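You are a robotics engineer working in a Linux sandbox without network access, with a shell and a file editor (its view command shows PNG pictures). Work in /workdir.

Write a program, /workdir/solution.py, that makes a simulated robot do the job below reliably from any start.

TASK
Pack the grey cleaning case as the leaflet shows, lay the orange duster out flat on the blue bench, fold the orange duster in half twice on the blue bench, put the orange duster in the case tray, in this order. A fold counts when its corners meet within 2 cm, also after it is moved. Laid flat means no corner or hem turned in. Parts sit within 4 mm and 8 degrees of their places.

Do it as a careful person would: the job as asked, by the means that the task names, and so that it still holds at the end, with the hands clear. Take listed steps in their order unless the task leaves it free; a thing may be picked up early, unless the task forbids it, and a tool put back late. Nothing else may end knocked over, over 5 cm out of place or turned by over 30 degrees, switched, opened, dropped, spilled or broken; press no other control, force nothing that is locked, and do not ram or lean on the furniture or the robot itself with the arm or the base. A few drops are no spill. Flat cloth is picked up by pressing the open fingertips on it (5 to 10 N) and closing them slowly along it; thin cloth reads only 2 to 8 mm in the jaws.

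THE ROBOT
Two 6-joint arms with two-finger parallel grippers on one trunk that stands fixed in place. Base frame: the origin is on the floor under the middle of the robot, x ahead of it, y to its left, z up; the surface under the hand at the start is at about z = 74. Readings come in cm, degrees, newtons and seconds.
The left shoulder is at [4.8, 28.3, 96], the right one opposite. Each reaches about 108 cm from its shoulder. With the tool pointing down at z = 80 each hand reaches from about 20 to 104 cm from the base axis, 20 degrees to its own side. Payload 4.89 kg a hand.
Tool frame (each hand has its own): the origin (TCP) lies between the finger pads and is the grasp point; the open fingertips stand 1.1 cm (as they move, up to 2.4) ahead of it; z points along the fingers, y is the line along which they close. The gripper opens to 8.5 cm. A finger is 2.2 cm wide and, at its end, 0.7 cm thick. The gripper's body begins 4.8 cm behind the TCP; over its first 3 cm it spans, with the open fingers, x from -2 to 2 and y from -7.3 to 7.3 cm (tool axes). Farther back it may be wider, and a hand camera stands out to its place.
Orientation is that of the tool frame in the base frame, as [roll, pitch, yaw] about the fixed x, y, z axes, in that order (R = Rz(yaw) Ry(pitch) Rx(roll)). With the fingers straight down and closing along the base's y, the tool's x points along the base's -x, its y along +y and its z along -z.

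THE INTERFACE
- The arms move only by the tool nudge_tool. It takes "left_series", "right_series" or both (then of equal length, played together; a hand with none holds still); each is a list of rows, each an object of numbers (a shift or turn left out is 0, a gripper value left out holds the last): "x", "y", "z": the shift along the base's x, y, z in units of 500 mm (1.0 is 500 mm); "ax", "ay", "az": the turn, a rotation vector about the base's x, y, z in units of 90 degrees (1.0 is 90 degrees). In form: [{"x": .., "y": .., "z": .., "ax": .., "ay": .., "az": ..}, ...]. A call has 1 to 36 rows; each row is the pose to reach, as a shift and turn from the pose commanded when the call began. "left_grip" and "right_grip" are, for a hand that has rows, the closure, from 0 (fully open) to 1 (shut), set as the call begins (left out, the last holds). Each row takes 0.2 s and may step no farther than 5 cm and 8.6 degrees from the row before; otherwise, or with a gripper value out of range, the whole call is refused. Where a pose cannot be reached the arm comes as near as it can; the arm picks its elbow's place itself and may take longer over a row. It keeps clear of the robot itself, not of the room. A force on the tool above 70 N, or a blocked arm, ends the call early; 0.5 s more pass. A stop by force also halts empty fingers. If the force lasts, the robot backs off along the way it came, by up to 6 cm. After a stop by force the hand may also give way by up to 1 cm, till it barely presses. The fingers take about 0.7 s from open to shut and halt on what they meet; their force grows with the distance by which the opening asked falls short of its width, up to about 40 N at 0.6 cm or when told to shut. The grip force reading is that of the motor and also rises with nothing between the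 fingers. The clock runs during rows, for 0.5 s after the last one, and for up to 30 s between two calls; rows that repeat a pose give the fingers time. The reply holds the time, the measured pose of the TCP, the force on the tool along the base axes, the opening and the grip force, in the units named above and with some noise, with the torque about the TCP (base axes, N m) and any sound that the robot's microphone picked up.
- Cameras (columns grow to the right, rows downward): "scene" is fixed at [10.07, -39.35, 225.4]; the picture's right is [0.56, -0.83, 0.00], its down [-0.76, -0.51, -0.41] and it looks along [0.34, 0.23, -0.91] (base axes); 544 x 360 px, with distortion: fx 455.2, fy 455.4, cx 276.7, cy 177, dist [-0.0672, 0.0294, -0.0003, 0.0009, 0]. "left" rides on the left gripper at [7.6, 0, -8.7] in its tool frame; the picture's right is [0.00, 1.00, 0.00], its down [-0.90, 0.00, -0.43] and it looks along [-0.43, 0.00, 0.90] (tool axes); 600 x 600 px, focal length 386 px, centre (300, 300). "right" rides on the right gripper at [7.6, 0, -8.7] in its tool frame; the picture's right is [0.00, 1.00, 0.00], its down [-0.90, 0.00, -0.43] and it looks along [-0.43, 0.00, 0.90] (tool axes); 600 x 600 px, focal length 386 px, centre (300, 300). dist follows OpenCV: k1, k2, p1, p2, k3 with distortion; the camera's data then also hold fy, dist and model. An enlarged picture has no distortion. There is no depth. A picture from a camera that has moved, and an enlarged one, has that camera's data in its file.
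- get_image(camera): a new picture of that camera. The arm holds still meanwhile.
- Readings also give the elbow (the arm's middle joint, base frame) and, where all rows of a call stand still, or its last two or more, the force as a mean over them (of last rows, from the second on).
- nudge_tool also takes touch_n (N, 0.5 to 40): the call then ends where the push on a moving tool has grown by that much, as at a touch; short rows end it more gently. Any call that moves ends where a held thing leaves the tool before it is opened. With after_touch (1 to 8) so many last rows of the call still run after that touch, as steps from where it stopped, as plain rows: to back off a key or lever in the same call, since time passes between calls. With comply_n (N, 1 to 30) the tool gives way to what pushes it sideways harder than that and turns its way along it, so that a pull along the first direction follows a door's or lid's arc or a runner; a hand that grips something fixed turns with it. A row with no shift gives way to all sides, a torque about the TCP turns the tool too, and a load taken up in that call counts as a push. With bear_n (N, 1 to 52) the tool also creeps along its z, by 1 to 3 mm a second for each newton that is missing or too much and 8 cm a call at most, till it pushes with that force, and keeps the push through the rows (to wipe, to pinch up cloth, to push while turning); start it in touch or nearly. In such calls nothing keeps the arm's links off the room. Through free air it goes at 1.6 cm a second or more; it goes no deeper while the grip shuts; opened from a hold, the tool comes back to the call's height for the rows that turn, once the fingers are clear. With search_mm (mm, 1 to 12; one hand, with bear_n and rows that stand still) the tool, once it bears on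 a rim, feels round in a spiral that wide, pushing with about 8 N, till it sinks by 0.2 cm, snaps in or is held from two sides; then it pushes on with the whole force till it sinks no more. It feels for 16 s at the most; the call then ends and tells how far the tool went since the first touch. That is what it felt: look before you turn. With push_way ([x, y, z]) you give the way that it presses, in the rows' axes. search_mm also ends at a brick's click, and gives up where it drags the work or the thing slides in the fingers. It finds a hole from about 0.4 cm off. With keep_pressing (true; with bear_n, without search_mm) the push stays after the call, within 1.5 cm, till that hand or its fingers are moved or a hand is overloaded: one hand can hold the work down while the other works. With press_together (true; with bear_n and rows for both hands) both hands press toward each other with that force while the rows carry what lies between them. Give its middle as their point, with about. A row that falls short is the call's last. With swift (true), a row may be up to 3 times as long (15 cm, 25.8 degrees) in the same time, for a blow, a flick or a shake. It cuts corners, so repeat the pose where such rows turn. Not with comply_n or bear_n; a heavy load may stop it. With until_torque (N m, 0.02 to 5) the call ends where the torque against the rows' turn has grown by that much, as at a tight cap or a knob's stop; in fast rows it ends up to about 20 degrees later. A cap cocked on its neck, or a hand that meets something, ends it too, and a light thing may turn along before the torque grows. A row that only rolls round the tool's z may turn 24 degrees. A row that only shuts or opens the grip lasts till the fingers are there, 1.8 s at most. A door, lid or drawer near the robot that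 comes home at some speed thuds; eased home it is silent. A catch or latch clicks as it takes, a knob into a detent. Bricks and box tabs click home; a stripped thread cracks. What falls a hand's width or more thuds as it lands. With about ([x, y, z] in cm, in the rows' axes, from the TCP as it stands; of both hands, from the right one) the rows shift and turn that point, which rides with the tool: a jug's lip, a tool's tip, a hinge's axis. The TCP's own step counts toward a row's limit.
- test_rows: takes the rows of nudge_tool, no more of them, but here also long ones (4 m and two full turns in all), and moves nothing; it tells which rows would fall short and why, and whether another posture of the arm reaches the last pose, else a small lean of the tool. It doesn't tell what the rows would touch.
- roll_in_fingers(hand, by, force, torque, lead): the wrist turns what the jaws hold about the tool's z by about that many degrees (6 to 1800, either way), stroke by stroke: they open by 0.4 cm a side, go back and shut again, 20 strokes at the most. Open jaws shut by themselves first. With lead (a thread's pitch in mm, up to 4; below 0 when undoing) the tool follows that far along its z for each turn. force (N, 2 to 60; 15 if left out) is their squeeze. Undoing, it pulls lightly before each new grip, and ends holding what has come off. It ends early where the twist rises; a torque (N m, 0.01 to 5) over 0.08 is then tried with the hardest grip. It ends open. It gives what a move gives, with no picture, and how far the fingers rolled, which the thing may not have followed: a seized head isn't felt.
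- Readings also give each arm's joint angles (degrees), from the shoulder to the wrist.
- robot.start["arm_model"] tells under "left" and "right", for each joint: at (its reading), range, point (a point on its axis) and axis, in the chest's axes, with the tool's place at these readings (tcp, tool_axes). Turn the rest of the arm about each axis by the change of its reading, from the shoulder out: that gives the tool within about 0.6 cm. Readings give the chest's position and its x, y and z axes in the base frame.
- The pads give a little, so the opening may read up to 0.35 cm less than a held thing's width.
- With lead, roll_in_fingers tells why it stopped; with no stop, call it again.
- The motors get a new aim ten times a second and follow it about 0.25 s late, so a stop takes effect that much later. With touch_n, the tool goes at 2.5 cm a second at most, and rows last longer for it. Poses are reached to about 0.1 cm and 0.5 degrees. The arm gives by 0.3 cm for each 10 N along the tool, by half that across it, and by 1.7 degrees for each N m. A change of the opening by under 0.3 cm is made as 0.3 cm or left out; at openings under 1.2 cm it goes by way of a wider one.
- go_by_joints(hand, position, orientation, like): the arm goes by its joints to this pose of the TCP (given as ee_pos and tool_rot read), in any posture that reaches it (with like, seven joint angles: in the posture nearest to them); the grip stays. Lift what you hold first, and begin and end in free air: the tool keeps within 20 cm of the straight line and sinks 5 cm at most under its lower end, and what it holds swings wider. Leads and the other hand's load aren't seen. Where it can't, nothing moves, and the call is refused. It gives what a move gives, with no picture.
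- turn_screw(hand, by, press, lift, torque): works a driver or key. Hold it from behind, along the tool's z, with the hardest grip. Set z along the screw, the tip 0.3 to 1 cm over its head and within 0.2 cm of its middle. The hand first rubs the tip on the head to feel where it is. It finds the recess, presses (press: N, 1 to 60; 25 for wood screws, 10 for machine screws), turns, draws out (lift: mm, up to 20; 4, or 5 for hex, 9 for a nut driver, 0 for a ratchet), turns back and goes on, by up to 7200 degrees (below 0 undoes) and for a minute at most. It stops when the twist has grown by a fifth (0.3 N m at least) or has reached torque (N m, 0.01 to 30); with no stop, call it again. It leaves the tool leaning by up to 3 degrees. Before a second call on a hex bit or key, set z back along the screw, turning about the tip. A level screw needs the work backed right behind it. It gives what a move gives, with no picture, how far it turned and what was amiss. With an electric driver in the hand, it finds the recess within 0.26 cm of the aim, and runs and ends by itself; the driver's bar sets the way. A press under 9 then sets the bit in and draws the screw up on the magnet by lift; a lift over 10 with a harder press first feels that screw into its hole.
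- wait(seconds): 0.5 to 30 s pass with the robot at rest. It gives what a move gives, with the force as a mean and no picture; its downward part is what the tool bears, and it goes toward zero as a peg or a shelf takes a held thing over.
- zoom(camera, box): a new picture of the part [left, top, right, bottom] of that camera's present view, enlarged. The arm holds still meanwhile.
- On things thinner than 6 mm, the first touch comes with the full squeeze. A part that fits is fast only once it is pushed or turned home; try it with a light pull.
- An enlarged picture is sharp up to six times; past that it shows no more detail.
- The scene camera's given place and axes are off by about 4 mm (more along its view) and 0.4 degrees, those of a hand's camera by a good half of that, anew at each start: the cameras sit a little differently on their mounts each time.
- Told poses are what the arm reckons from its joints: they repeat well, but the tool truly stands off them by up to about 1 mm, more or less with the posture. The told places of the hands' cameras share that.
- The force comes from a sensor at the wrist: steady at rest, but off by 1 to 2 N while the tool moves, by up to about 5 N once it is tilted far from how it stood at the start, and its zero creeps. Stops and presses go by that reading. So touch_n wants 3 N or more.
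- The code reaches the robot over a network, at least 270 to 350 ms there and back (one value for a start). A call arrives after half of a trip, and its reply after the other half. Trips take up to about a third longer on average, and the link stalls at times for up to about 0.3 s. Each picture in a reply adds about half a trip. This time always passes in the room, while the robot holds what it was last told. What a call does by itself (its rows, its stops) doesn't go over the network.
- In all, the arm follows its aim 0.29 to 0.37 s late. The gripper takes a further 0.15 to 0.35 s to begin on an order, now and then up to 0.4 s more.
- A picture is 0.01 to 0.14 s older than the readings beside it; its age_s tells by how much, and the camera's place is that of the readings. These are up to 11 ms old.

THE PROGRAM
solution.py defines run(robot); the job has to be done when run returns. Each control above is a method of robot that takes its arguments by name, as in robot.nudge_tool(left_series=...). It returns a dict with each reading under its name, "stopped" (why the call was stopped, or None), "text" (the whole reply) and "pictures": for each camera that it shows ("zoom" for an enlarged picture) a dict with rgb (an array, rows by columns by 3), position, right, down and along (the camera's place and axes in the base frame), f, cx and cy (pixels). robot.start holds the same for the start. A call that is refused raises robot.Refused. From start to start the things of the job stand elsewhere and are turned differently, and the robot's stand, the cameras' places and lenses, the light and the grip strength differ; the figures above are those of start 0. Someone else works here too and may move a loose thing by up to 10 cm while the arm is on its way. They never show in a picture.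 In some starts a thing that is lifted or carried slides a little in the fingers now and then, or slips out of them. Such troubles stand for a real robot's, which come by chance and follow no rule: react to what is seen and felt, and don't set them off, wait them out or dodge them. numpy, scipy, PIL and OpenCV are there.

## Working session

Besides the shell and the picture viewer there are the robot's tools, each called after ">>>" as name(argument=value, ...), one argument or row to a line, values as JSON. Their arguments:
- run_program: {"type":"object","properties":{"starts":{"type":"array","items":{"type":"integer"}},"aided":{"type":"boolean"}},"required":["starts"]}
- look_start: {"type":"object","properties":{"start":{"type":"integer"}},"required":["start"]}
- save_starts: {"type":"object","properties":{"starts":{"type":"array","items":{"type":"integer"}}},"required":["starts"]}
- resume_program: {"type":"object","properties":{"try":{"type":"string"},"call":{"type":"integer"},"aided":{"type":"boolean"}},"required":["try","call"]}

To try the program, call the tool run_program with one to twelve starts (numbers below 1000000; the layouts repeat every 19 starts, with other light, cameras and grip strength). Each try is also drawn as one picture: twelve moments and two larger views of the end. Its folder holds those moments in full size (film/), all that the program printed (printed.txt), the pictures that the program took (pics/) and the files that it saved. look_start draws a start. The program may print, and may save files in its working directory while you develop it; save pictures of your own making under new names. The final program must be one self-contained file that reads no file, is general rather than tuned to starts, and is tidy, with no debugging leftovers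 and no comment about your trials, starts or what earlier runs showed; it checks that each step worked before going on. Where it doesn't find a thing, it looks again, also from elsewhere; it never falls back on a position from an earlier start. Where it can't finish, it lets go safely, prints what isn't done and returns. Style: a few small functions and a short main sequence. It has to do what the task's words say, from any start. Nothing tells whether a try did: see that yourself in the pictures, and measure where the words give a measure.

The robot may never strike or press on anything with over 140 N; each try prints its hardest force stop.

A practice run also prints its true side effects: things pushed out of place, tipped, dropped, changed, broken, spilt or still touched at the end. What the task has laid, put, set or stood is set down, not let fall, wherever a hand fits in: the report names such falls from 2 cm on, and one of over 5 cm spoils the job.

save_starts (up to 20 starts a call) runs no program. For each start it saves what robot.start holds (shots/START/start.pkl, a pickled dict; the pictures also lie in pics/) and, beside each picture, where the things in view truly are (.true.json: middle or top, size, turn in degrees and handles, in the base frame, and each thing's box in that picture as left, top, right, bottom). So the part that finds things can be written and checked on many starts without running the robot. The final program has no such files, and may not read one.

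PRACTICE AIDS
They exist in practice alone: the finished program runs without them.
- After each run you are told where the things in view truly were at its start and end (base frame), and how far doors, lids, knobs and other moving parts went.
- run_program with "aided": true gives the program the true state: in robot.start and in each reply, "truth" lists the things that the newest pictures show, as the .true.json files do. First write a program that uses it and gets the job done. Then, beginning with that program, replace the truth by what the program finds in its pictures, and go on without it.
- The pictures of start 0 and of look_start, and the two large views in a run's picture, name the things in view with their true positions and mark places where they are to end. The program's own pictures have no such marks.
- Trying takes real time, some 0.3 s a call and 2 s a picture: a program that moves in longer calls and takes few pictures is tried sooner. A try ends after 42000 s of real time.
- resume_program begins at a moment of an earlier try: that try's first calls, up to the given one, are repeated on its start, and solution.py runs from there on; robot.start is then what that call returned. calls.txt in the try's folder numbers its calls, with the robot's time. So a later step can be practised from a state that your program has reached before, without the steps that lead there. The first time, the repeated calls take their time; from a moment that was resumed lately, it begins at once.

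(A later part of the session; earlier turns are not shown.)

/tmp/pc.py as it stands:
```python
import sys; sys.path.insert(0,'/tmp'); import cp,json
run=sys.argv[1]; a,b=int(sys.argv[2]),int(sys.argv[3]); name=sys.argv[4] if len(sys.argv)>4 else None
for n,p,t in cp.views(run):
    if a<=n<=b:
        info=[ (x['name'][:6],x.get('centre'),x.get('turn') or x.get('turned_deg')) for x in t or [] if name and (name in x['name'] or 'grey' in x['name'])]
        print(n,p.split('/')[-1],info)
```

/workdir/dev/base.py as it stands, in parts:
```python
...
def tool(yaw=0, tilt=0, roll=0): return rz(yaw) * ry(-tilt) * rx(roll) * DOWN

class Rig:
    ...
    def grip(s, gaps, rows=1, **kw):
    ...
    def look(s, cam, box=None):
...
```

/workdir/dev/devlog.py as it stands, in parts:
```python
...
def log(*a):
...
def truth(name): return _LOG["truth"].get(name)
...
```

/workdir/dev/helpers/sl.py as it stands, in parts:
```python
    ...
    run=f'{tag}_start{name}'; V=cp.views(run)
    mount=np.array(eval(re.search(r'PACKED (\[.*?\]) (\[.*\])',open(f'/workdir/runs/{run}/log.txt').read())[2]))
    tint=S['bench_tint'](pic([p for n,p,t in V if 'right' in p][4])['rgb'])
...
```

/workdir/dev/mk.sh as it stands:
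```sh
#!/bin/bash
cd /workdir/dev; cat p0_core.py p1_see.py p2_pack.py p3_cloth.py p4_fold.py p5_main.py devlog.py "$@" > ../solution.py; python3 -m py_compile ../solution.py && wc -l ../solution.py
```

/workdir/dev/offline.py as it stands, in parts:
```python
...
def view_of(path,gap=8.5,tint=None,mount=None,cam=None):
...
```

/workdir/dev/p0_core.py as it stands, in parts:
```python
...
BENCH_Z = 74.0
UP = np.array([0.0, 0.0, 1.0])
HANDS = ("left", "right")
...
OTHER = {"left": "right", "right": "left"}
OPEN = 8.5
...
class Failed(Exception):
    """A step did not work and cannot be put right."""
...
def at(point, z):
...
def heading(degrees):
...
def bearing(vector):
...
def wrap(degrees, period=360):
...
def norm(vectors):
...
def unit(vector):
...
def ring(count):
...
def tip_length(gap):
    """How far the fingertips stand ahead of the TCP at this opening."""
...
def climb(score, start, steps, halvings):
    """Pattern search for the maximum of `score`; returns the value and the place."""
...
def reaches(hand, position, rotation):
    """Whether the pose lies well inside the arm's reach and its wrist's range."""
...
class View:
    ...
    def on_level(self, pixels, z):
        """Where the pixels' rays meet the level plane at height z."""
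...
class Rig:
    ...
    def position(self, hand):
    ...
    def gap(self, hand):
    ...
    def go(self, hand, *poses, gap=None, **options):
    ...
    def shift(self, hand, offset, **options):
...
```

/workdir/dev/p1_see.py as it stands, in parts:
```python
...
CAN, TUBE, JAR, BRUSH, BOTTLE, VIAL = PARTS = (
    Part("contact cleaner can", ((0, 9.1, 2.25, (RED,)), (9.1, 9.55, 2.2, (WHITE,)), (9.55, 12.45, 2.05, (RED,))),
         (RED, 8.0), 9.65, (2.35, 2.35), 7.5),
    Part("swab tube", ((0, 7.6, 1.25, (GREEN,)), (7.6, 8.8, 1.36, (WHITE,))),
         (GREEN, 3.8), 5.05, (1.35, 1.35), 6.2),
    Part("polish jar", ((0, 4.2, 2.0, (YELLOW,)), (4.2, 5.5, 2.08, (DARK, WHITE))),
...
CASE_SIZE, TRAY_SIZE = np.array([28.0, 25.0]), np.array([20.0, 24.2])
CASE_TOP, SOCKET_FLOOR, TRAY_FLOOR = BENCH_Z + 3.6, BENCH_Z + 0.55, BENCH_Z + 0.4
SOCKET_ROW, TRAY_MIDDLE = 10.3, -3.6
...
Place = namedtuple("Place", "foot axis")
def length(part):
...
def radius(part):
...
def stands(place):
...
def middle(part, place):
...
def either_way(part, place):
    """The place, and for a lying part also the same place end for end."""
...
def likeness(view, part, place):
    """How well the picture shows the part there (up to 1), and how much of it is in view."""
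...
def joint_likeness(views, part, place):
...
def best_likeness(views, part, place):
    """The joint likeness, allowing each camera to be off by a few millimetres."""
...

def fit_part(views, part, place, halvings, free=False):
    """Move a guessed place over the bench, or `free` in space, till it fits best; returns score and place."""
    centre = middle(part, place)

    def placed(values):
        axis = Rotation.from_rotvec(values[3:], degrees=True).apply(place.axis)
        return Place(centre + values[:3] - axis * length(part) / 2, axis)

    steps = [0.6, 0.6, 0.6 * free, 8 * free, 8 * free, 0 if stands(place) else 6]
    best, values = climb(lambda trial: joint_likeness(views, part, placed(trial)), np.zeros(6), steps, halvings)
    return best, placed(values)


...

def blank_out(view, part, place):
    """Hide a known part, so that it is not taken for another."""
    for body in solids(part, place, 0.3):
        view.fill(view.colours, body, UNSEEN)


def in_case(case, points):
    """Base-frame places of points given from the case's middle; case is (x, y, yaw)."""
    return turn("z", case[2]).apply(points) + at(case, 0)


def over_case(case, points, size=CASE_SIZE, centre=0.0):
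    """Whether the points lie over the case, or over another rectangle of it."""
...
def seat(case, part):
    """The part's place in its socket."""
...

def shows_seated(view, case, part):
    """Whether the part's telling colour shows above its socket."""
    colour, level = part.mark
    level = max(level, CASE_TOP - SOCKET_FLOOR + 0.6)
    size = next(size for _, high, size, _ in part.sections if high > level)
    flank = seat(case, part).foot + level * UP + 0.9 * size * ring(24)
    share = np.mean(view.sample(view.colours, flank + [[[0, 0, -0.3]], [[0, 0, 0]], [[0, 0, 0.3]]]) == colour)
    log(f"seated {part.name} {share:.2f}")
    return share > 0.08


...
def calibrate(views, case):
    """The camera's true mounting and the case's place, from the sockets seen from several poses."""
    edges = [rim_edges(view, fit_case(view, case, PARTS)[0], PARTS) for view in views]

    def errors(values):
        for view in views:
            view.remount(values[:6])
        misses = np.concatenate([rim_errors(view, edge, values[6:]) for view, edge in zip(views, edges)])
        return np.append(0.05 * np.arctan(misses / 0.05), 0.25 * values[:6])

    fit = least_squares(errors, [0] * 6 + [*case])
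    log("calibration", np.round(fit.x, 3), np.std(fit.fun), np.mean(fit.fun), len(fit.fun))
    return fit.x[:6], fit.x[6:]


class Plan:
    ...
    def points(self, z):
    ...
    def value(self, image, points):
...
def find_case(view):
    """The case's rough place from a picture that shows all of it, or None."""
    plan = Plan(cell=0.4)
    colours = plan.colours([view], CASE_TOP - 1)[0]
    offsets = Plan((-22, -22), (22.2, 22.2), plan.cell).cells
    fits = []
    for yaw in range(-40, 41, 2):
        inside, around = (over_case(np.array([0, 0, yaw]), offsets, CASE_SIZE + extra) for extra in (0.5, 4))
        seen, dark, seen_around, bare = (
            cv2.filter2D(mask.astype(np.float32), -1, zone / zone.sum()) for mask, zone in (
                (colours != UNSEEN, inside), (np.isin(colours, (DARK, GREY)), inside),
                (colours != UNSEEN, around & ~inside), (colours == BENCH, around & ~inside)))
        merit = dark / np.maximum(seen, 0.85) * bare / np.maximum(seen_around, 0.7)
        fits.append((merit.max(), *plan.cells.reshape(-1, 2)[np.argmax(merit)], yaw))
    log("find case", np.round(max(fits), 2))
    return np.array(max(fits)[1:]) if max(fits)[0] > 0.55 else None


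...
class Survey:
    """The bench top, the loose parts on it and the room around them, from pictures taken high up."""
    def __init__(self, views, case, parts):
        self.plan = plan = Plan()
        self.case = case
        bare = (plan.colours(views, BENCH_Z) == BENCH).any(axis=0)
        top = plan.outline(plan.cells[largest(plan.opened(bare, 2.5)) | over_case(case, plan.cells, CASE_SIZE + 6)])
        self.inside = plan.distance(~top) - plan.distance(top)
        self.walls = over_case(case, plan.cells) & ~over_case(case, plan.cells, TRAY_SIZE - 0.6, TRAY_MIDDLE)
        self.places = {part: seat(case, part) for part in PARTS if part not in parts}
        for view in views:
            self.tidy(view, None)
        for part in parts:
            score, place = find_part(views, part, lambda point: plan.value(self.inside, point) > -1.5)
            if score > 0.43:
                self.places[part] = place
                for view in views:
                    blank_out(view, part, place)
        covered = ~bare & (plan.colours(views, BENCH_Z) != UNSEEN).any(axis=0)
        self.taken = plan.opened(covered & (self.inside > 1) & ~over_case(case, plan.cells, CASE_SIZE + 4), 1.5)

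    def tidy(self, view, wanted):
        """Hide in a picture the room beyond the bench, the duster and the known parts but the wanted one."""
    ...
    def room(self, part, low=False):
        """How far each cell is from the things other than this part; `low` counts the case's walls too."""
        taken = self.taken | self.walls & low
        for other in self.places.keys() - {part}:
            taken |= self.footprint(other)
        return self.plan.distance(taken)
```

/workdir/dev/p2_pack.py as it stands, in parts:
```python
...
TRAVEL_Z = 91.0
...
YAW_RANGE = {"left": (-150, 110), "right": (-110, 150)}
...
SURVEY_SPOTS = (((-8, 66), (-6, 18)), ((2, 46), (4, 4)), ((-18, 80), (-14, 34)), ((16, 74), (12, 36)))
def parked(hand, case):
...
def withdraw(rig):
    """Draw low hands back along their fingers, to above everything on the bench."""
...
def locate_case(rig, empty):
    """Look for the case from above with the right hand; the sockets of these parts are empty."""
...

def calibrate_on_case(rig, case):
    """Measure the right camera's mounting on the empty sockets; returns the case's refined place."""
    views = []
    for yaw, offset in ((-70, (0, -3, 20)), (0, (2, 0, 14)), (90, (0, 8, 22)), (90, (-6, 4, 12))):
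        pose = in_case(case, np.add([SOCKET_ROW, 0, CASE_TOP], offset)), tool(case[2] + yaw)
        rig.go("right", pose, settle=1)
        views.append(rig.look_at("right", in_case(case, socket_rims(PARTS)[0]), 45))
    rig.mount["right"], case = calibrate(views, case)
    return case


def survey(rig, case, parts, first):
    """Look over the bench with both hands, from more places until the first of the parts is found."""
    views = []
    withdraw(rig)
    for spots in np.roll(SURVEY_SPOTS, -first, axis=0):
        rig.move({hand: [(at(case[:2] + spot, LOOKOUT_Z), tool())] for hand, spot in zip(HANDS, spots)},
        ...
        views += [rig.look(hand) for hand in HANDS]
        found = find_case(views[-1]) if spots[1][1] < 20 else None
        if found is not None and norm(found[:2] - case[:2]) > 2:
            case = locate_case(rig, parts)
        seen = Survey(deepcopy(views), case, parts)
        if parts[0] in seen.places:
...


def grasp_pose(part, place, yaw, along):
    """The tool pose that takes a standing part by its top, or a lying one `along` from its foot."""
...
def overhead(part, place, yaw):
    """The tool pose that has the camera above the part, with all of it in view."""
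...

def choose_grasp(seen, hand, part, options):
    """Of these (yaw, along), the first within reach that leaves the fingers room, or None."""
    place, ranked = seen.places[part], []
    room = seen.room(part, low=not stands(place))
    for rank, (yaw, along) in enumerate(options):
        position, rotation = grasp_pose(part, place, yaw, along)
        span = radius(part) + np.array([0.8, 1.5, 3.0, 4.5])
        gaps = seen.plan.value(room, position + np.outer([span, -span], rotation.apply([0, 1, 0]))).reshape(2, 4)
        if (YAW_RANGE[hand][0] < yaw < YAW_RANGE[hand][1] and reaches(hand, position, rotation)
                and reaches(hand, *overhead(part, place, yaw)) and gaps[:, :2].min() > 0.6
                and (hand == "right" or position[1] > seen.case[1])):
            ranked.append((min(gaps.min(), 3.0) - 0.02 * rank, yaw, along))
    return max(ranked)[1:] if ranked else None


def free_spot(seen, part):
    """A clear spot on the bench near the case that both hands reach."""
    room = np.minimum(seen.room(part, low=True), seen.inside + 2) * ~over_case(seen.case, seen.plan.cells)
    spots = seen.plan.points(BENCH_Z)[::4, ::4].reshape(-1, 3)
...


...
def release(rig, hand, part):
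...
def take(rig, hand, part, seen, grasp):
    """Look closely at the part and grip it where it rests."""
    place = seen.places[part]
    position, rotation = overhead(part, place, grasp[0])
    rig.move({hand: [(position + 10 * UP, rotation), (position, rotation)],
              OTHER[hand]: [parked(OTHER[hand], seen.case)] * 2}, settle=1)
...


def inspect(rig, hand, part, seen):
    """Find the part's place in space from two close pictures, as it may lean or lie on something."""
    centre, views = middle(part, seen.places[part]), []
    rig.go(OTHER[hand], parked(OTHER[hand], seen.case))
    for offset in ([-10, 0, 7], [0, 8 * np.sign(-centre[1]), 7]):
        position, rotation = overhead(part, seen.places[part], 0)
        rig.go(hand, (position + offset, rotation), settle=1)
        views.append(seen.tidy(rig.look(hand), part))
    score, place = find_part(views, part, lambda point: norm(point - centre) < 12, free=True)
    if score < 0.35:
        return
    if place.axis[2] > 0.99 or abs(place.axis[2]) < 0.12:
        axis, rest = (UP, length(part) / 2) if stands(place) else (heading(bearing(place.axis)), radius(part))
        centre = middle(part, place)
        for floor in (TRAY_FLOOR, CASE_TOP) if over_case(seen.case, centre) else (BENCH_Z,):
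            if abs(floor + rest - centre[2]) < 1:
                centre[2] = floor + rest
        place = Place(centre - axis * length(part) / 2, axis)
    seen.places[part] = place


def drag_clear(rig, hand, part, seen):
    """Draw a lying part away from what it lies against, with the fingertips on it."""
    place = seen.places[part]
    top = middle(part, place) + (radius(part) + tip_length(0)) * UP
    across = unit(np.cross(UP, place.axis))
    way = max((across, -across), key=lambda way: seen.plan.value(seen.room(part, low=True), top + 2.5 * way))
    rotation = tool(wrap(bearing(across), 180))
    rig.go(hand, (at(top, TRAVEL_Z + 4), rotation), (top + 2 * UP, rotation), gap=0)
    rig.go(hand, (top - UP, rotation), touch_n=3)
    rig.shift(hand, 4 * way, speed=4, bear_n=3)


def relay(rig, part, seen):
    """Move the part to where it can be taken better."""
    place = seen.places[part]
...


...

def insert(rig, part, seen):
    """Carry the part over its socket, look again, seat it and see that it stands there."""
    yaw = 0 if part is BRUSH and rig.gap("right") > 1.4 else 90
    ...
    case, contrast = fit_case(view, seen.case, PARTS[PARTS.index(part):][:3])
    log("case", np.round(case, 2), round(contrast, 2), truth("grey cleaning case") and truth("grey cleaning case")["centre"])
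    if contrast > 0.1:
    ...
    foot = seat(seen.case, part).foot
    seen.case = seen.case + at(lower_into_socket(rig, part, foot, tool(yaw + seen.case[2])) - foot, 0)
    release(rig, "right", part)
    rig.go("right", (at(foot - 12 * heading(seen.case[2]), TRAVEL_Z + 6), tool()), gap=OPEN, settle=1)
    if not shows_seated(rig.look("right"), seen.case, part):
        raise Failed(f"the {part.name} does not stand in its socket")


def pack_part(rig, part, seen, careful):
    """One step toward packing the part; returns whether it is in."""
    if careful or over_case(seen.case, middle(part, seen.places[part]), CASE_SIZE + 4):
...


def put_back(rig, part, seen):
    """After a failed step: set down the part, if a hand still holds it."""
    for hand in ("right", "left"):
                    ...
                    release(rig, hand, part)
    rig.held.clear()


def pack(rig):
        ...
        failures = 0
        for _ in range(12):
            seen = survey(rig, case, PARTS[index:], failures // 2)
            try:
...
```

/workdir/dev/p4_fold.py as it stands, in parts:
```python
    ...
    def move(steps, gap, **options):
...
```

```bash
cd /workdir/dev; cp p1_see.py old_p1_c14.txt; cp p2_pack.py old_p2_c14.txt; cp p3_cloth.py old_p3_c14.txt; cp p4_fold.py old_p4_c14.txt
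python3 - <<'E'
s=open('p1_see.py').read()
a=s.index('def fit_part('); b=s.index('def blank_out(')
c=s.index('def in_case('); d=s.index('def shows_seated(')
case_funcs=s[c:d]
new=case_funcs+'''def floor_under(case, points):
    """The height of the tray's floor, the case's top or the bench under these points."""
    zones = [over_case(case, points, TRAY_SIZE, TRAY_MIDDLE), over_case(case, points)]
    return np.select(zones, [TRAY_FLOOR, CASE_TOP], BENCH_Z)


def at_rest(case, part, place):
    """The place, raised, lowered or tipped so that the part rests on what is under it."""
    centre, way = middle(part, place), heading(bearing(place.axis))
    if stands(place):
        socket = seat(case, part)
        return socket if norm((centre - socket.foot)[:2]) < 1 else Place(at(centre, floor_under(case, centre)), UP)
    steps = np.linspace(0.02, 0.95, 25) * length(part) / 2
    behind, ahead = (floor_under(case, centre + np.outer(sign * steps, way)) for sign in (-1, 1))
    slopes = (ahead - behind[:, None]) / (steps + steps[:, None])
    heights = behind[:, None] + slopes * steps[:, None]
    slope = np.clip(slopes.flat[np.argmax(heights)], -0.9, 0.9)
    axis = unit(way + slope * UP)
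    return Place(at(centre, heights.max() + radius(part) * np.hypot(1, slope)) - axis * length(part) / 2, axis)


def fit_part(views, part, place, halvings, case=None, free=False):
    """Move a guessed place till it fits best; returns score and place.

    It keeps its height, or rests on the `case` and the bench, or moves `free` in space.
    """
    centre = middle(part, place)

    def placed(values):
        axis = Rotation.from_rotvec(values[3:], degrees=True).apply(place.axis)
        moved = Place(centre + values[:3] - axis * length(part) / 2, axis)
        return moved if case is None else at_rest(case, part, moved)

    steps = [0.6, 0.6, 0.6 * free, 8 * free, 8 * free, 0 if stands(place) else 6]
    best, values = climb(lambda trial: joint_likeness(views, part, placed(trial)), np.zeros(6), steps, halvings)
    return best, placed(values)


def guesses(view, case, part):
    """For each patch of the part's telling colour, a list of standing places and one of lying places."""
    colour, level = part.mark
    blur = 0.3 * radius(part) * view.focal / (view.position[2] - BENCH_Z)
    patch = cv2.GaussianBlur((view.colours == colour).astype(np.float32), (0, 0), blur) > 0.25
    for pixel in cv2.connectedComponentsWithStats(patch.astype(np.uint8))[3][1:]:
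        raised = over_case(case, view.on_level(pixel, CASE_TOP), CASE_SIZE + length(part))
        for axes, heights in (([UP], (-1.5, 0, 1.5, 3.5)), (ring(36), (0, 2, 3.6, 6)[:1 + 3 * raised])):
            rest = level if len(axes) == 1 else radius(part)
            yield [at_rest(case, part, Place(view.on_level(pixel, BENCH_Z + rest + height) - axis * level, axis))
                   for axis, height in product(axes, heights)]


def find_part(views, case, part, allowed):
    """The part's best fit (score, place) at rest in these pictures; `allowed` tells where its middle may be."""
    fits = []
    for view in views:
        groups = [[place for place in group if allowed(middle(part, place))] for group in guesses(view, case, part)]
        for group in list(filter(None, groups))[:24]:
            fits.append(fit_part(views, part, max(group, key=lambda place: likeness(view, part, place)[0]), 1, case))
    places = [fit_part(views, part, place, 3, case)[1]
              for _, rough in sorted(fits, key=lambda fit: -fit[0])[:3] for place in either_way(part, rough)]
    score, place = max(((best_likeness(views, part, place), place) for place in places),
                       key=lambda fit: fit[0] - 0.01 * (fit[1].foot[2] - BENCH_Z), default=(0, None))
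    log(f"find {part.name} {score:.2f}", place and np.round([*middle(part, place), *place.axis], 1))
    return score, place


'''
s=s[:a]+new+s[b:c]+s[d:]
s=s.replace("return share > 0.08","return share > 0.12")
s=s.replace("find_part(views, part, lambda point: plan","find_part(views, case, part, lambda point: plan")
s=s.replace('''        """How far each cell is from the things other than this part; `low` counts the case's walls too."""
        taken = self.taken | self.walls & low
''','''        """How far each cell is from the things other than this part; `low` counts the case's walls too."""
        taken = self.taken | self.walls & low
''')
open('p1_see.py','w').write(s)
E
cat /tmp/cp.py; python3 /tmp/pc.py 078_start92 117 200 brush; python3 /tmp/pc.py 078_start95 120 200 vial
```

```text
import sys,re,glob,json,cv2,numpy as np
# cp.py out cols size RUN:first:last ... : top views of the duster at each look, rectified (robot at bottom), with true corners
def views(run):
    d=f'/workdir/runs/{run}'
    looks=[int(l.split()[0]) for l in open(d+'/calls.txt') if re.search(r'get_image|zoom',l)]
    tr={}
    try:
        for l in open(d+'/truth.jsonl'):
            n,t=json.loads(l); tr[n]=t
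    except FileNotFoundError: pass
    pics=sorted(glob.glob(d+'/pics/*.png'),key=lambda f:int(f.split('/')[-1].split('_')[0]))
    pics=pics[len(pics)-len(looks):]
    return [(n,p,tr.get(n)) for n,p in zip(looks,pics)]
def rect(p,t,size,span=48):
    j=json.load(open(p[:-4]+'.json')); im=cv2.imread(p)
    du=[x for x in t or [] if x['name']=='orange duster']
    A=np.array([j['right'],j['down'],j['along']]); pos=np.array(j['position'])
    if du: c=np.array(du[0]['own_corners']); m=np.array(du[0].get('center') or du[0].get('centre') or du[0].get('position') or c.mean(axis=0))[:2]
    else:
        c=[]; b,g,r=im.astype(float).transpose(2,0,1); v,u=np.nonzero((r>1.9*b+20)&(g>1.2*b)&(r>1.2*g))
        if not len(u): return None
        ray=np.array([(np.median(u)-j['cx'])/j['f'],(np.median(v)-j['cy'])/j['f'],1])@A; m=(pos+ray*(74-pos[2])/ray[2])[:2]
    s=span/size; v,u=np.indices((size,size)); P=np.dstack([m[0]+(size/2-v)*s,m[1]+(size/2-u)*s,0*u+74.2])
    L=(P-pos)@A.T
    out=cv2.remap(im,(j['cx']-.5+j['f']*L[...,0]/L[...,2]).astype('f'),(j['cy']-.5+j['f']*L[...,1]/L[...,2]).astype('f'),cv2.INTER_LINEAR)
    for k,q in enumerate(c):
        px=(int(size/2-(q[1]-m[1])/s),int(size/2-(q[0]-m[0])/s))
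        cv2.circle(out,px,3,[(0,0,255),(0,160,0),(255,0,0),(0,0,0)][k],-1)
    return out,(du[0]['lies_open'] if du else '')
if __name__=='__main__':
    cols,size=int(sys.argv[2]),int(sys.argv[3]); ims=[]
    for a in sys.argv[4:]:
        run,first,last=a.split(':')
        for n,p,t in views(run):
            if int(first)<=n<=int(last) and 'zoom' not in p:
                r=rect(p,t,size)
                if r is None: continue
                cv2.putText(r[0],f'{run.split("start")[1]}#{n} {r[1]}',(2,12),0,0.42,(255,255,255),1); ims.append(r[0])
    while len(ims)%cols: ims.append(np.zeros_like(ims[0]))
    cv2.imwrite('/workdir/view/'+sys.argv[1]+'.png',np.vstack([np.hstack(ims[i:i+cols]) for i in range(0,len(ims),cols)]))
120 149_left.png [('dustin', [58.1, -21.1, 76.4], None)]
121 150_right.png [('dustin', [58.1, -21.1, 76.4], None)]
124 154_right.png [('dustin', [58.1, -21.1, 76.4], None), ('grey c', [53.3, -29.0, 75.8], None)]
126 156_right.png [('dustin', [58.1, -21.1, 76.4], None), ('grey c', [53.3, -29.0, 75.8], None)]
132 163_left.png [('dustin', [58.1, -21.1, 76.4], None)]
133 164_right.png [('dustin', [58.1, -21.1, 76.4], None)]
135 166_left.png [('dustin', [58.1, -21.1, 76.4], None), ('grey c', [53.3, -29.0, 75.8], None)]
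136 167_right.png [('dustin', [58.1, -21.1, 76.4], None), ('grey c', [53.3, -29.0, 75.8], None)]
139 171_right.png [('dustin', [58.1, -21.1, 76.4], None), ('grey c', [53.3, -29.0, 75.8], None)]
141 173_right.png [('dustin', [58.1, -21.1, 76.4], None), ('grey c', [53.3, -29.0, 75.8], None)]
147 180_left.png [('dustin', [58.1, -21.2, 76.4], None)]
148 181_right.png [('dustin', [58.1, -21.2, 76.4], None)]
150 183_left.png [('dustin', [58.1, -21.2, 76.4], None), ('grey c', [53.2, -29.0, 75.8], None)]
151 184_right.png [('dustin', [58.1, -21.2, 76.4], None), ('grey c', [53.2, -29.0, 75.8], None)]
154 187_right.png [('dustin', [58.1, -21.2, 76.4], None), ('grey c', [53.2, -29.0, 75.8], None)]
156 190_right.png [('dustin', [58.1, -21.2, 76.4], None), ('grey c', [53.2, -29.0, 75.8], None)]
162 196_left.png [('dustin', [58.1, -21.2, 76.4], None)]
163 197_right.png [('dustin', [58.1, -21.2, 76.4], None)]
166 201_right.png [('dustin', [58.1, -21.2, 76.4], None), ('grey c', [53.2, -29.0, 75.8], None)]
168 203_right.png [('dustin', [58.1, -21.2, 76.4], None), ('grey c', [53.2, -29.0, 75.8], None)]
174 209_left.png [('dustin', [58.1, -21.2, 76.4], None)]
175 210_right.png [('dustin', [58.1, -21.2, 76.4], None)]
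178 214_right.png [('dustin', [58.1, -21.2, 76.4], None), ('grey c', [53.2, -29.0, 75.8], None)]
180 216_right.png [('dustin', [58.1, -21.2, 76.4], None), ('grey c', [53.2, -29.0, 75.8], None)]
186 222_left.png [('dustin', [58.1, -21.2, 76.4], None)]
187 223_right.png [('dustin', [58.1, -21.2, 76.4], None)]
189 226_left.png [('dustin', [58.1, -21.2, 76.4], None), ('grey c', [53.2, -29.0, 75.8], None)]
190 227_right.png [('dustin', [58.1, -21.2, 76.4], None), ('grey c', [53.2, -29.0, 75.8], None)]
193 230_right.png [('dustin', [58.1, -21.2, 76.4], None), ('grey c', [53.2, -29.0, 75.8], None)]
195 232_right.png [('dustin', [58.1, -21.2, 76.4], None), ('grey c', [53.2, -29.0, 75.8], None)]
127 157_left.png [('dial o', [56.7, -33.1, 78.3], None)]
128 158_right.png [('dial o', [56.7, -33.1, 78.3], None)]
131 162_right.png [('dial o', [56.7, -33.1, 78.3], None), ('grey c', [53.3, -44.0, 75.8], None)]
133 164_right.png [('dial o', [56.7, -33.1, 78.3], None), ('grey c', [53.3, -44.0, 75.8], None)]
139 171_left.png [('dial o', [50.3, -54.9, 75.3], None)]
140 172_right.png [('dial o', [50.3, -54.9, 75.3], None)]
143 175_right.png [('dial o', [50.3, -54.9, 75.3], None), ('grey c', [53.3, -44.0, 75.8], None)]
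145 177_right.png [('dial o', [50.3, -54.9, 75.3], None), ('grey c', [53.3, -44.0, 75.8], None)]
147 180_zoom.png [('dial o', [50.3, -54.9, 75.3], None), ('grey c', [53.3, -44.0, 75.8], None)]
153 186_left.png [('dial o', [50.3, -54.9, 75.3], None), ('grey c', [53.3, -44.0, 75.8], None)]
154 187_right.png [('dial o', [50.3, -54.9, 75.3], None), ('grey c', [53.3, -44.0, 75.8], None)]
157 191_right.png [('dial o', [50.3, -54.9, 75.3], None), ('grey c', [53.3, -44.0, 75.8], None)]
159 193_right.png [('dial o', [50.3, -54.9, 75.3], None), ('grey c', [53.3, -44.0, 75.8], None)]
161 195_zoom.png [('dial o', [50.3, -54.9, 75.3], None), ('grey c', [53.3, -44.0, 75.8], None)]
167 202_left.png [('dial o', [50.3, -54.9, 75.3], None), ('grey c', [53.3, -44.0, 75.8], None)]
168 203_right.png [('dial o', [50.3, -54.9, 75.3], None), ('grey c', [53.3, -44.0, 75.8], None)]
171 206_right.png [('dial o', [50.3, -54.9, 75.3], None), ('grey c', [53.3, -44.0, 75.8], None)]
173 208_right.png [('dial o', [50.3, -54.9, 75.3], None), ('grey c', [53.3, -44.0, 75.8], None)]
175 210_zoom.png [('dial o', [50.3, -54.9, 75.3], None), ('grey c', [53.3, -44.0, 75.8], None)]
181 217_left.png [('dial o', [53.2, -35.0, 75.3], None)]
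182 218_right.png [('dial o', [53.2, -35.0, 75.3], None)]
185 221_right.png [('dial o', [53.2, -35.0, 75.3], None), ('grey c', [48.7, -43.5, 75.8], None)]
187 223_right.png [('dial o', [53.2, -35.0, 75.3], None), ('grey c', [48.7, -43.5, 75.8], None)]
189 226_zoom.png [('dial o', [53.2, -35.0, 75.3], None), ('grey c', [48.7, -43.5, 75.8], None)]
196 233_left.png [('dial o', [48.1, -45.6, 75.3], None)]
197 234_right.png [('dial o', [48.1, -45.6, 75.3], None)]
200 238_right.png [('dial o', [48.1, -45.6, 75.3], None), ('grey c', [48.7, -43.5, 75.8], None)]
```

```bash
cd /workdir/dev; python3 - <<'E'
s=open('p2_pack.py').read()
def rep(a,b):
    global s
    assert s.count(a)==1,(a,s.count(a))
    s=s.replace(a,b)
rep('''def calibrate_on_case(rig, case):''','''def track_case(rig, case, empty):
    """The case's place, measured anew if it has been moved."""
    withdraw(rig)
    rig.move({hand: [parked(hand, case)] for hand in HANDS}, gaps=dict.fromkeys(HANDS, OPEN))
    change = locate_case(rig, []) - case
    log("case moved", change.round(1))
    return case if norm(change[:2]) < 1.2 and abs(change[2]) < 3.5 else locate_case(rig, empty)


def calibrate_on_case(rig, case):''')
rep('''    views = []
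    withdraw(rig)
    for spots in np.roll(SURVEY_SPOTS, -first, axis=0):''','''    views = []
    withdraw(rig)
    for spots in np.roll(SURVEY_SPOTS, -first, axis=0):''')
rep('''        found = find_case(views[-1]) if spots[1][1] < 20 else None
        if found is not None and norm(found[:2] - case[:2]) > 2:
            case = locate_case(rig, parts)
''','')
a=s.index('def choose_grasp('); b=s.index('def free_spot(')
s=s[:a]+'''def choose_grasp(seen, hand, part, options):
    """Of these (yaw, along), the first within reach that leaves the fingers room, or None."""
    place, ranked = seen.places[part], []
    rooms = seen.room(part), seen.room(part, low=True)
    fingers = list(product((-0.6, 0.6), np.outer((1, -1), radius(part) + np.array([0.2, 0.8, 1.5, 3, 4.5])).ravel(), [0]))
    for rank, (yaw, along) in enumerate(options):
        position, rotation = grasp_pose(part, place, yaw, along)
        tips = position + rotation.apply([0, 0, tip_length(2 * radius(part))])
        low = not stands(place) and tips[2] - 1.1 * abs(place.axis[2]) < CASE_TOP
        gaps = seen.plan.value(rooms[int(low)], tips + rotation.apply(fingers)).reshape(4, 5).min(axis=0)
        if (YAW_RANGE[hand][0] < yaw < YAW_RANGE[hand][1] and reaches(hand, position, rotation)
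                and reaches(hand, *overhead(part, place, yaw)) and gaps[0] > 0 and gaps[1:3].min() > 0.6
                and (hand == "right" or position[1] > seen.case[1]) and clears_packed(seen, part, position, rotation)):
            ranked.append((min(gaps[1:].min(), 3.0) - 0.02 * rank, yaw, along))
    return max(ranked)[1:] if ranked else None


'''+s[b:]
rep('''def choose_grasp(''','''def clears_packed(seen, part, position, rotation):
    """Whether the gripper's body, at this pose, stays off the parts that stand in their sockets."""
    body = position + rotation.apply(list(product((-2, 2), np.linspace(-6.5, 6.5, 9), [-4.8])))
    return all(((norm((body - seat(seen.case, other).foot)[:, :2]) > radius(other) + 1)
                | (body[:, 2] > SOCKET_FLOOR + length(other))).all() for other in PARTS[:PARTS.index(part)])


def choose_grasp(''')
a=s.index('def inspect('); b=s.index('def relay(')
s=s[:a]+'''def inspect(rig, hand, part, seen):
    """Find the part's place in space from two close pictures, as it may lean or lie on something."""
    centre, views = middle(part, seen.places[part]), []
    side = bearing((in_case(seen.case, [TRAY_MIDDLE, 0, 0]) - centre) * (1 if over_case(seen.case, centre) else -1))
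    rig.go(OTHER[hand], parked(OTHER[hand], seen.case))
    for angle in (side - 40, side + 40):
        rig.go(hand, (at(centre + [3, 0, 0] + [6, 8.5, 0] * heading(angle), TRAVEL_Z + 7), tool()), settle=1)
        views.append(seen.tidy(rig.look(hand), part))
    score, place = find_part(views, seen.case, part, lambda point: norm(point - centre) < 12)
    if place is not None:
        loose = fit_part(views, part, place, 3, free=True)[1]
        log("loose", round(best_likeness(views, part, loose), 2), np.round([*middle(part, loose), *loose.axis], 1))
        score, place = max((score, place), (best_likeness(views, part, loose) - 0.12, loose), key=lambda fit: fit[0])
    if score < 0.35:
        raise Failed(f"the {part.name} is not where it was thought to be")
    seen.places[part] = place


def drag_clear(rig, hand, part, seen):
    """Roll or draw a lying part away from what it lies against, with the fingertips on it."""
    place, room = seen.places[part], seen.room(part, low=True)
    top = middle(part, place) + (radius(part) + tip_length(0)) * UP
    across = unit(np.cross(UP, place.axis))
    way = max((across, -across), key=lambda way: seen.plan.value(room, top + np.outer([2.5, 5], way)).sum())
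    rotation = tool(wrap(bearing(across), 180))
    for trail in np.clip(seen.plan.value(room, top) - 0.25, 0.7, 2.0) - np.array([0, 0.35]):
        start = top + (1.1 - trail) * way
        rig.go(hand, (at(start, TRAVEL_Z + 4), rotation), (start + 4 * UP, rotation), gap=0)
        rig.go(hand, (start - 1.5 * UP, rotation), touch_n=3)
        log("drag", np.round(rig.position(hand) - top, 2), way.round(1), trail)
        if rig.position(hand)[2] < top[2] + 0.7:
            return rig.shift(hand, (4 if part is BRUSH else 2 * trail) * way, speed=4, bear_n=3)


'''+s[b:]
rep('''def insert(rig, part, seen):
    """Carry the part over its socket, look again, seat it and see that it stands there."""''','''def insert(rig, part, seen):
    """Carry the part over its socket, look again and seat it."""''')
rep('''    release(rig, "right", part)
    rig.go("right", (at(foot - 12 * heading(seen.case[2]), TRAVEL_Z + 6), tool()), gap=OPEN, settle=1)
    if not shows_seated(rig.look("right"), seen.case, part):
        raise Failed(f"the {part.name} does not stand in its socket")
''','''    release(rig, "right", part)


def is_seated(rig, case, part):
    rig.go("right", (in_case(case, [SOCKET_ROW - 12, part.socket, TRAVEL_Z + 6]), tool()), settle=1)
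    return shows_seated(rig.look("right"), case, part)
''')
rep('''    """One step toward packing the part; returns whether it is in."""''','''    """One step toward packing the part; returns whether that was the last, into its socket."""''')
rep('''    place = seen.places[part]
    if stands(place):
        hand, options = "right"''','''    place = seen.places[part]
    if stands(place):
        hand, options = "right"''')
rep('''    """After a failed step: set down the part, if a hand still holds it."""''','''    """After a failed step: set down the part, if a hand still holds it, and open the fingers."""''')
rep('''    rig.held.clear()
''','''    rig.held.clear()
    rig.grip({hand: max(rig.gap(hand), 2.5) for hand in HANDS}, rows=2)
''')
rep("for _ in range(12):\n            seen","for _ in range(20):\n            seen")
rep('''            case = seen.case
            if packed:
''','''            case = track_case(rig, seen.case, PARTS[index + 1:])
            if packed and is_seated(rig, case, part):
''')
open('p2_pack.py','w').write(s)
E
cat > /tmp/oc.py <<'E'
# offline: surveys and inspects with a part loose at the case
import sys,os,re,glob,json; sys.path[:0]=['/tmp','/workdir/dev']; os.chdir('/workdir/dev')
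import cp
from offline import *
def events(run):
    V=cp.views(run); out=[]
    lines=open(f'/workdir/runs/{run}/log.txt').read().splitlines()
    cal=[l for l in lines if 'calibration' in l][0]; x=np.array(re.search(r'calibration \[(.*?)\]',cal).group(1).split(),float)
    mount,case=x[:6],x[6:]
    tr={}
    for i,(n,p,t) in enumerate(V):
        for q in t or []: tr[q['name']]=q
        if 'left' in p and i+1<len(V) and V[i+1][0]==n+1 and 'right' in V[i+1][1]:
            for q in V[i+1][2] or []: tr[q['name']]=q
            fl=[l for l in lines if f'#{n+1} ' in l and ' find ' in l and 'find case' not in l]
            if not fl: continue
            part=[P for P in PARTS if P.name in fl[0]][0]
            q=[v for k,v in tr.items() if part.name in k]
            if not q: continue
            c=np.array(q[0]['centre']); cc=tr.get('grey cleaning case')
            if cc and norm(np.array(cc['centre'][:2])-case[:2])>1: continue
            if over_case(case,c,CASE_SIZE+6):
                insp=[V[j][1] for j in (i+2,i+3) if j<len(V)]
                if not (len(insp)==2 and V[i+3][0]-V[i+2][0]==2 and 'zoom' not in insp[0]+insp[1]): insp=None
                out.append((n,part,c,[p,V[i+1][1]],insp,case,mount,fl[0]))
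    return out
for d in sorted(glob.glob('/workdir/runs/07[0-8]_start*')):
    run=os.path.basename(d)
    if len(sys.argv)>1 and not any(a in run for a in sys.argv[1:]): continue
    if not os.path.exists(d+'/truth.jsonl') or not os.path.exists(d+'/log.txt') or 'calibration' not in open(d+'/log.txt').read(): continue
    for n,part,c,pics,insp,case,mount,old in events(run)[:4]:
        vs=[view_of(p[:-4],mount=mount if 'right' in p else None) for p in pics]
        t0=time.time(); seen=Survey(vs,case,PARTS[PARTS.index(part):]); t1=time.time()-t0
        pl=seen.places.get(part)
        txt=f'{run[:3]}_{run[9:]} #{n} {part.name[-6:]} true {c} survey '+(f'{(middle(part,pl)-c).round(1)} {pl.axis.round(1)}' if pl else 'None')+f' {t1:.1f}s'
        if insp:
            vi=[seen.tidy(view_of(p[:-4],mount=mount if 'right' in p else None),part) for p in insp]
            centre=middle(part,pl) if pl else c
            sc,pl=find_part(vi,case,part,lambda q:norm(q-centre)<12)
            if pl:
                lo=fit_part(vi,part,pl,3,free=True)[1]
                txt+=f' | insp {sc:.2f} {(middle(part,pl)-c).round(1)} {pl.axis.round(1)} loose {best_likeness(vi,part,lo):.2f} {(middle(part,lo)-c).round(1)}'
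                seen.places[part]=pl
                if not stands(pl):
                    o=[(wrap(bearing(pl.axis)+f),length(part)*s) for s in (0.45,0.3,0.6,0.15,0.7) for f in (0,180)]
                else: o=[(y,0) for y in sorted(range(-90,91,15),key=abs)]
                txt+=' '+str([g and tuple(np.round(g,1).tolist()) for g in (choose_grasp(seen,h,part,o) for h in HANDS)])
            else: txt+=' | insp None'
        print(txt,flush=True)
E
cd /workdir; timeout 570 python3 /tmp/oc.py
```

```text
073_59 #96  brush true [ 54.  -22.1  75. ] survey [-0.7  0.3  1.8] [-0.5 -0.8 -0.3] 1.0s | insp 0.52 [-0.6  0.3  1.8] [-0.5 -0.8 -0.3] loose 0.53 [-0.6  0.3  1.5] [(-120.0, 8.5), (60.0, 8.5)]
073_66 #97  brush true [ 51.3 -32.9  77.2] survey [0.1 0.1 0. ] [0.9 0.2 0.3] 1.0s | insp 0.53 [ 0.1 -0.   0. ] [0.9 0.2 0.3] loose 0.54 [ 0.1 -0.  -0.1] [None, (11.5, 1.8)]
073_66 #109  brush true [ 51.4 -32.8  77.2] survey [-0.1  0.3  0. ] [0.9 0.1 0.3] 0.9s | insp 0.53 [ 0.  -0.1  0.1] [0.9 0.2 0.3] loose 0.54 [ 0.  -0.1 -0.1] [None, (11.5, 1.8)]
077_87 #41 b tube true [ 66.4 -38.5  75.7] survey [-0.   0.2  0.1] [-0. -1.  0.] 1.6s | insp 0.67 [-0.   0.2  0.1] [-0.1 -1.   0. ] loose 0.67 [-0.   0.2  0.1] [None, None]
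077_87 #53 b tube true [ 64.9 -38.4  75.7] survey [-0.1  0.2  0.1] [-0.1 -1.   0. ] 1.6s | insp 0.72 [-0.   0.3  0.1] [-0.1 -1.   0. ] loose 0.72 [-0.   0.3  0.1] [None, (-93.0, 5.3)]
078_92 #120  brush true [ 58.1 -21.1  76.4] survey None 1.1s | insp 0.50 [0.9 0.1 0.7] [-0.1  0.9  0.3] loose 0.50 [ 0.9 -0.1  0.7] [None, None]
078_92 #132  brush true [ 58.1 -21.1  76.4] survey None 1.2s
078_92 #135  brush true [ 58.1 -21.1  76.4] survey [ 1.1 -0.1  0.7] [-0.1  0.9  0.3] 1.7s | insp 0.40 [-0.3 -0.1  0.6] [0.2 0.9 0.3] loose 0.41 [-0.3 -0.1  0.5] [None, None]
078_92 #147  brush true [ 58.1 -21.2  76.4] survey None 1.2s
078_95 #127 l vial true [ 56.7 -33.1  78.3] survey [ 0.3 -0.1  0. ] [0. 0. 1.] 0.5s | insp 0.54 [ 2.5  0.3 -0.1] [ 0.8 -0.   0.6] loose 0.58 [ 2.9  0.3 -1.8] [None, None]
078_95 #139 l vial true [ 50.3 -54.9  75.3] survey [-0.1 -0.8 -0. ] [-1.  -0.1  0. ] 0.8s | insp 0.62 [-0.1 -0.2 -0. ] [-1.  0.  0.] loose 0.63 [-0.1 -0.2 -0. ] [None, None]
078_95 #153 l vial true [ 50.3 -54.9  75.3] survey [-2.  -0.1 -0. ] [-1.  -0.3  0. ] 1.0s | insp 0.65 [-0.1 -0.2 -0. ] [-1.  0.  0.] loose 0.65 [ 0.  -0.2 -0. ] [None, None]
078_95 #167 l vial true [ 50.3 -54.9  75.3] survey [-2.8  0.9  3. ] [0. 0. 1.] 1.0s | insp 0.53 [-2.4 -0.2  1.7] [-0.9 -0.3  0.4] loose 0.66 [-2.4 -0.3  1.2] [None, (17.0, 5.5)]
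```

```bash
cd /workdir; python3 /tmp/pc.py 073_start59 90 125 brush; grep -n "brush" runs/073_start59/log.txt | sed -n 4,20p | cut -c1-150; python3 - <<'E'
import cv2,numpy as np,sys
sys.path.insert(0,'/tmp'); import cp
ims=[]
for run,ns in (('073_start59',(100,102)),('078_start92',(124,126)),('078_start95',(131,133))):
    for n,p,t in cp.views(run):
        if n in ns: ims.append(cv2.imread(p))
print(len(ims))
while len(ims)%3: ims.append(ims[0]*0)
cv2.imwrite('view/a.png',np.vstack([np.hstack(ims[i:i+3]) for i in range(0,len(ims),3)]))
E
```

```text
96 123_left.png [('dustin', [54.0, -22.1, 75.0], None)]
97 124_right.png [('dustin', [54.0, -22.1, 75.0], None)]
100 127_right.png [('dustin', [54.0, -22.1, 75.0], None), ('grey c', [53.3, -29.0, 75.8], None)]
102 130_right.png [('dustin', [54.0, -22.1, 75.0], None), ('grey c', [53.3, -29.0, 75.8], None)]
104 132_zoom.png [('dustin', [54.0, -22.1, 75.0], None), ('grey c', [53.3, -29.0, 75.8], None)]
119 150_right.png [('dustin', [64.2, -32.3, 86.8], None), ('grey c', [53.3, -28.7, 75.8], None)]
39:[138s #61 r141] find dusting brush 0.72 [48.  27.1 74.8  0.1 -1.   0. ]
49:[176s #78 r180] find dusting brush 0.72 [47.9 27.2 74.8  0.1 -1.   0. ]
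53:[183s #80 r187] close look dusting brush 0.82 [ 47.88  27.49  74.8  -86.63] [np.float64(0.48)]
56:[218s #92 r223] FAILED: the dusting brush slid in the fingers 3.2 0.84
59:[226s #97 r232] find dusting brush 0.63 [ 53.9 -22.2  74.8  -0.6  -0.8   0. ]
62:[236s #102 r240] find dusting brush 0.55 [ 53.7 -21.9  75.1  -0.5  -0.8   0. ]
64:[243s #104 r245] close look dusting brush 0.50 [  53.96  -21.85   75.2  -122.23] [np.float64(0.4)]
69:[288s #121 r285] lowered dusting brush [0.08 0.03 2.5 ] [0.4, 0.7, 0.5]
72:[296s #122 r294] FAILED: the dusting brush did not go into its socket 3.2 1.64
74:[312s #130 r311] find dusting brush 0.85 [48.8 -8.2 74.8 -0.9 -0.5  0. ]
77:[324s #135 r321] find dusting brush 0.81 [48.6 -8.1 75.1 -0.9 -0.5  0.1]
79:[330s #137 r326] close look dusting brush 0.61 [  48.57   -8.02   75.1  -147.41] [np.float64(0.34)]
83:[354s #149 r348] find dusting brush 0.80 [54.2 -5.  74.8 -0.  -1.   0. ]
86:[365s #154 r356] find dusting brush 0.81 [54.  -4.5 75.2 -0.  -1.   0.1]
88:[371s #156 r360] close look dusting brush 0.66 [ 54.42  -4.67  74.8  -87.94] [np.float64(0.39)]
93:[414s #173 r404] lowered dusting brush [ 0.04  0.03 -0.13] [0.9, 0.5, 1.4]
94:[420s #177 r410] seated dusting brush 0.99
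6
```

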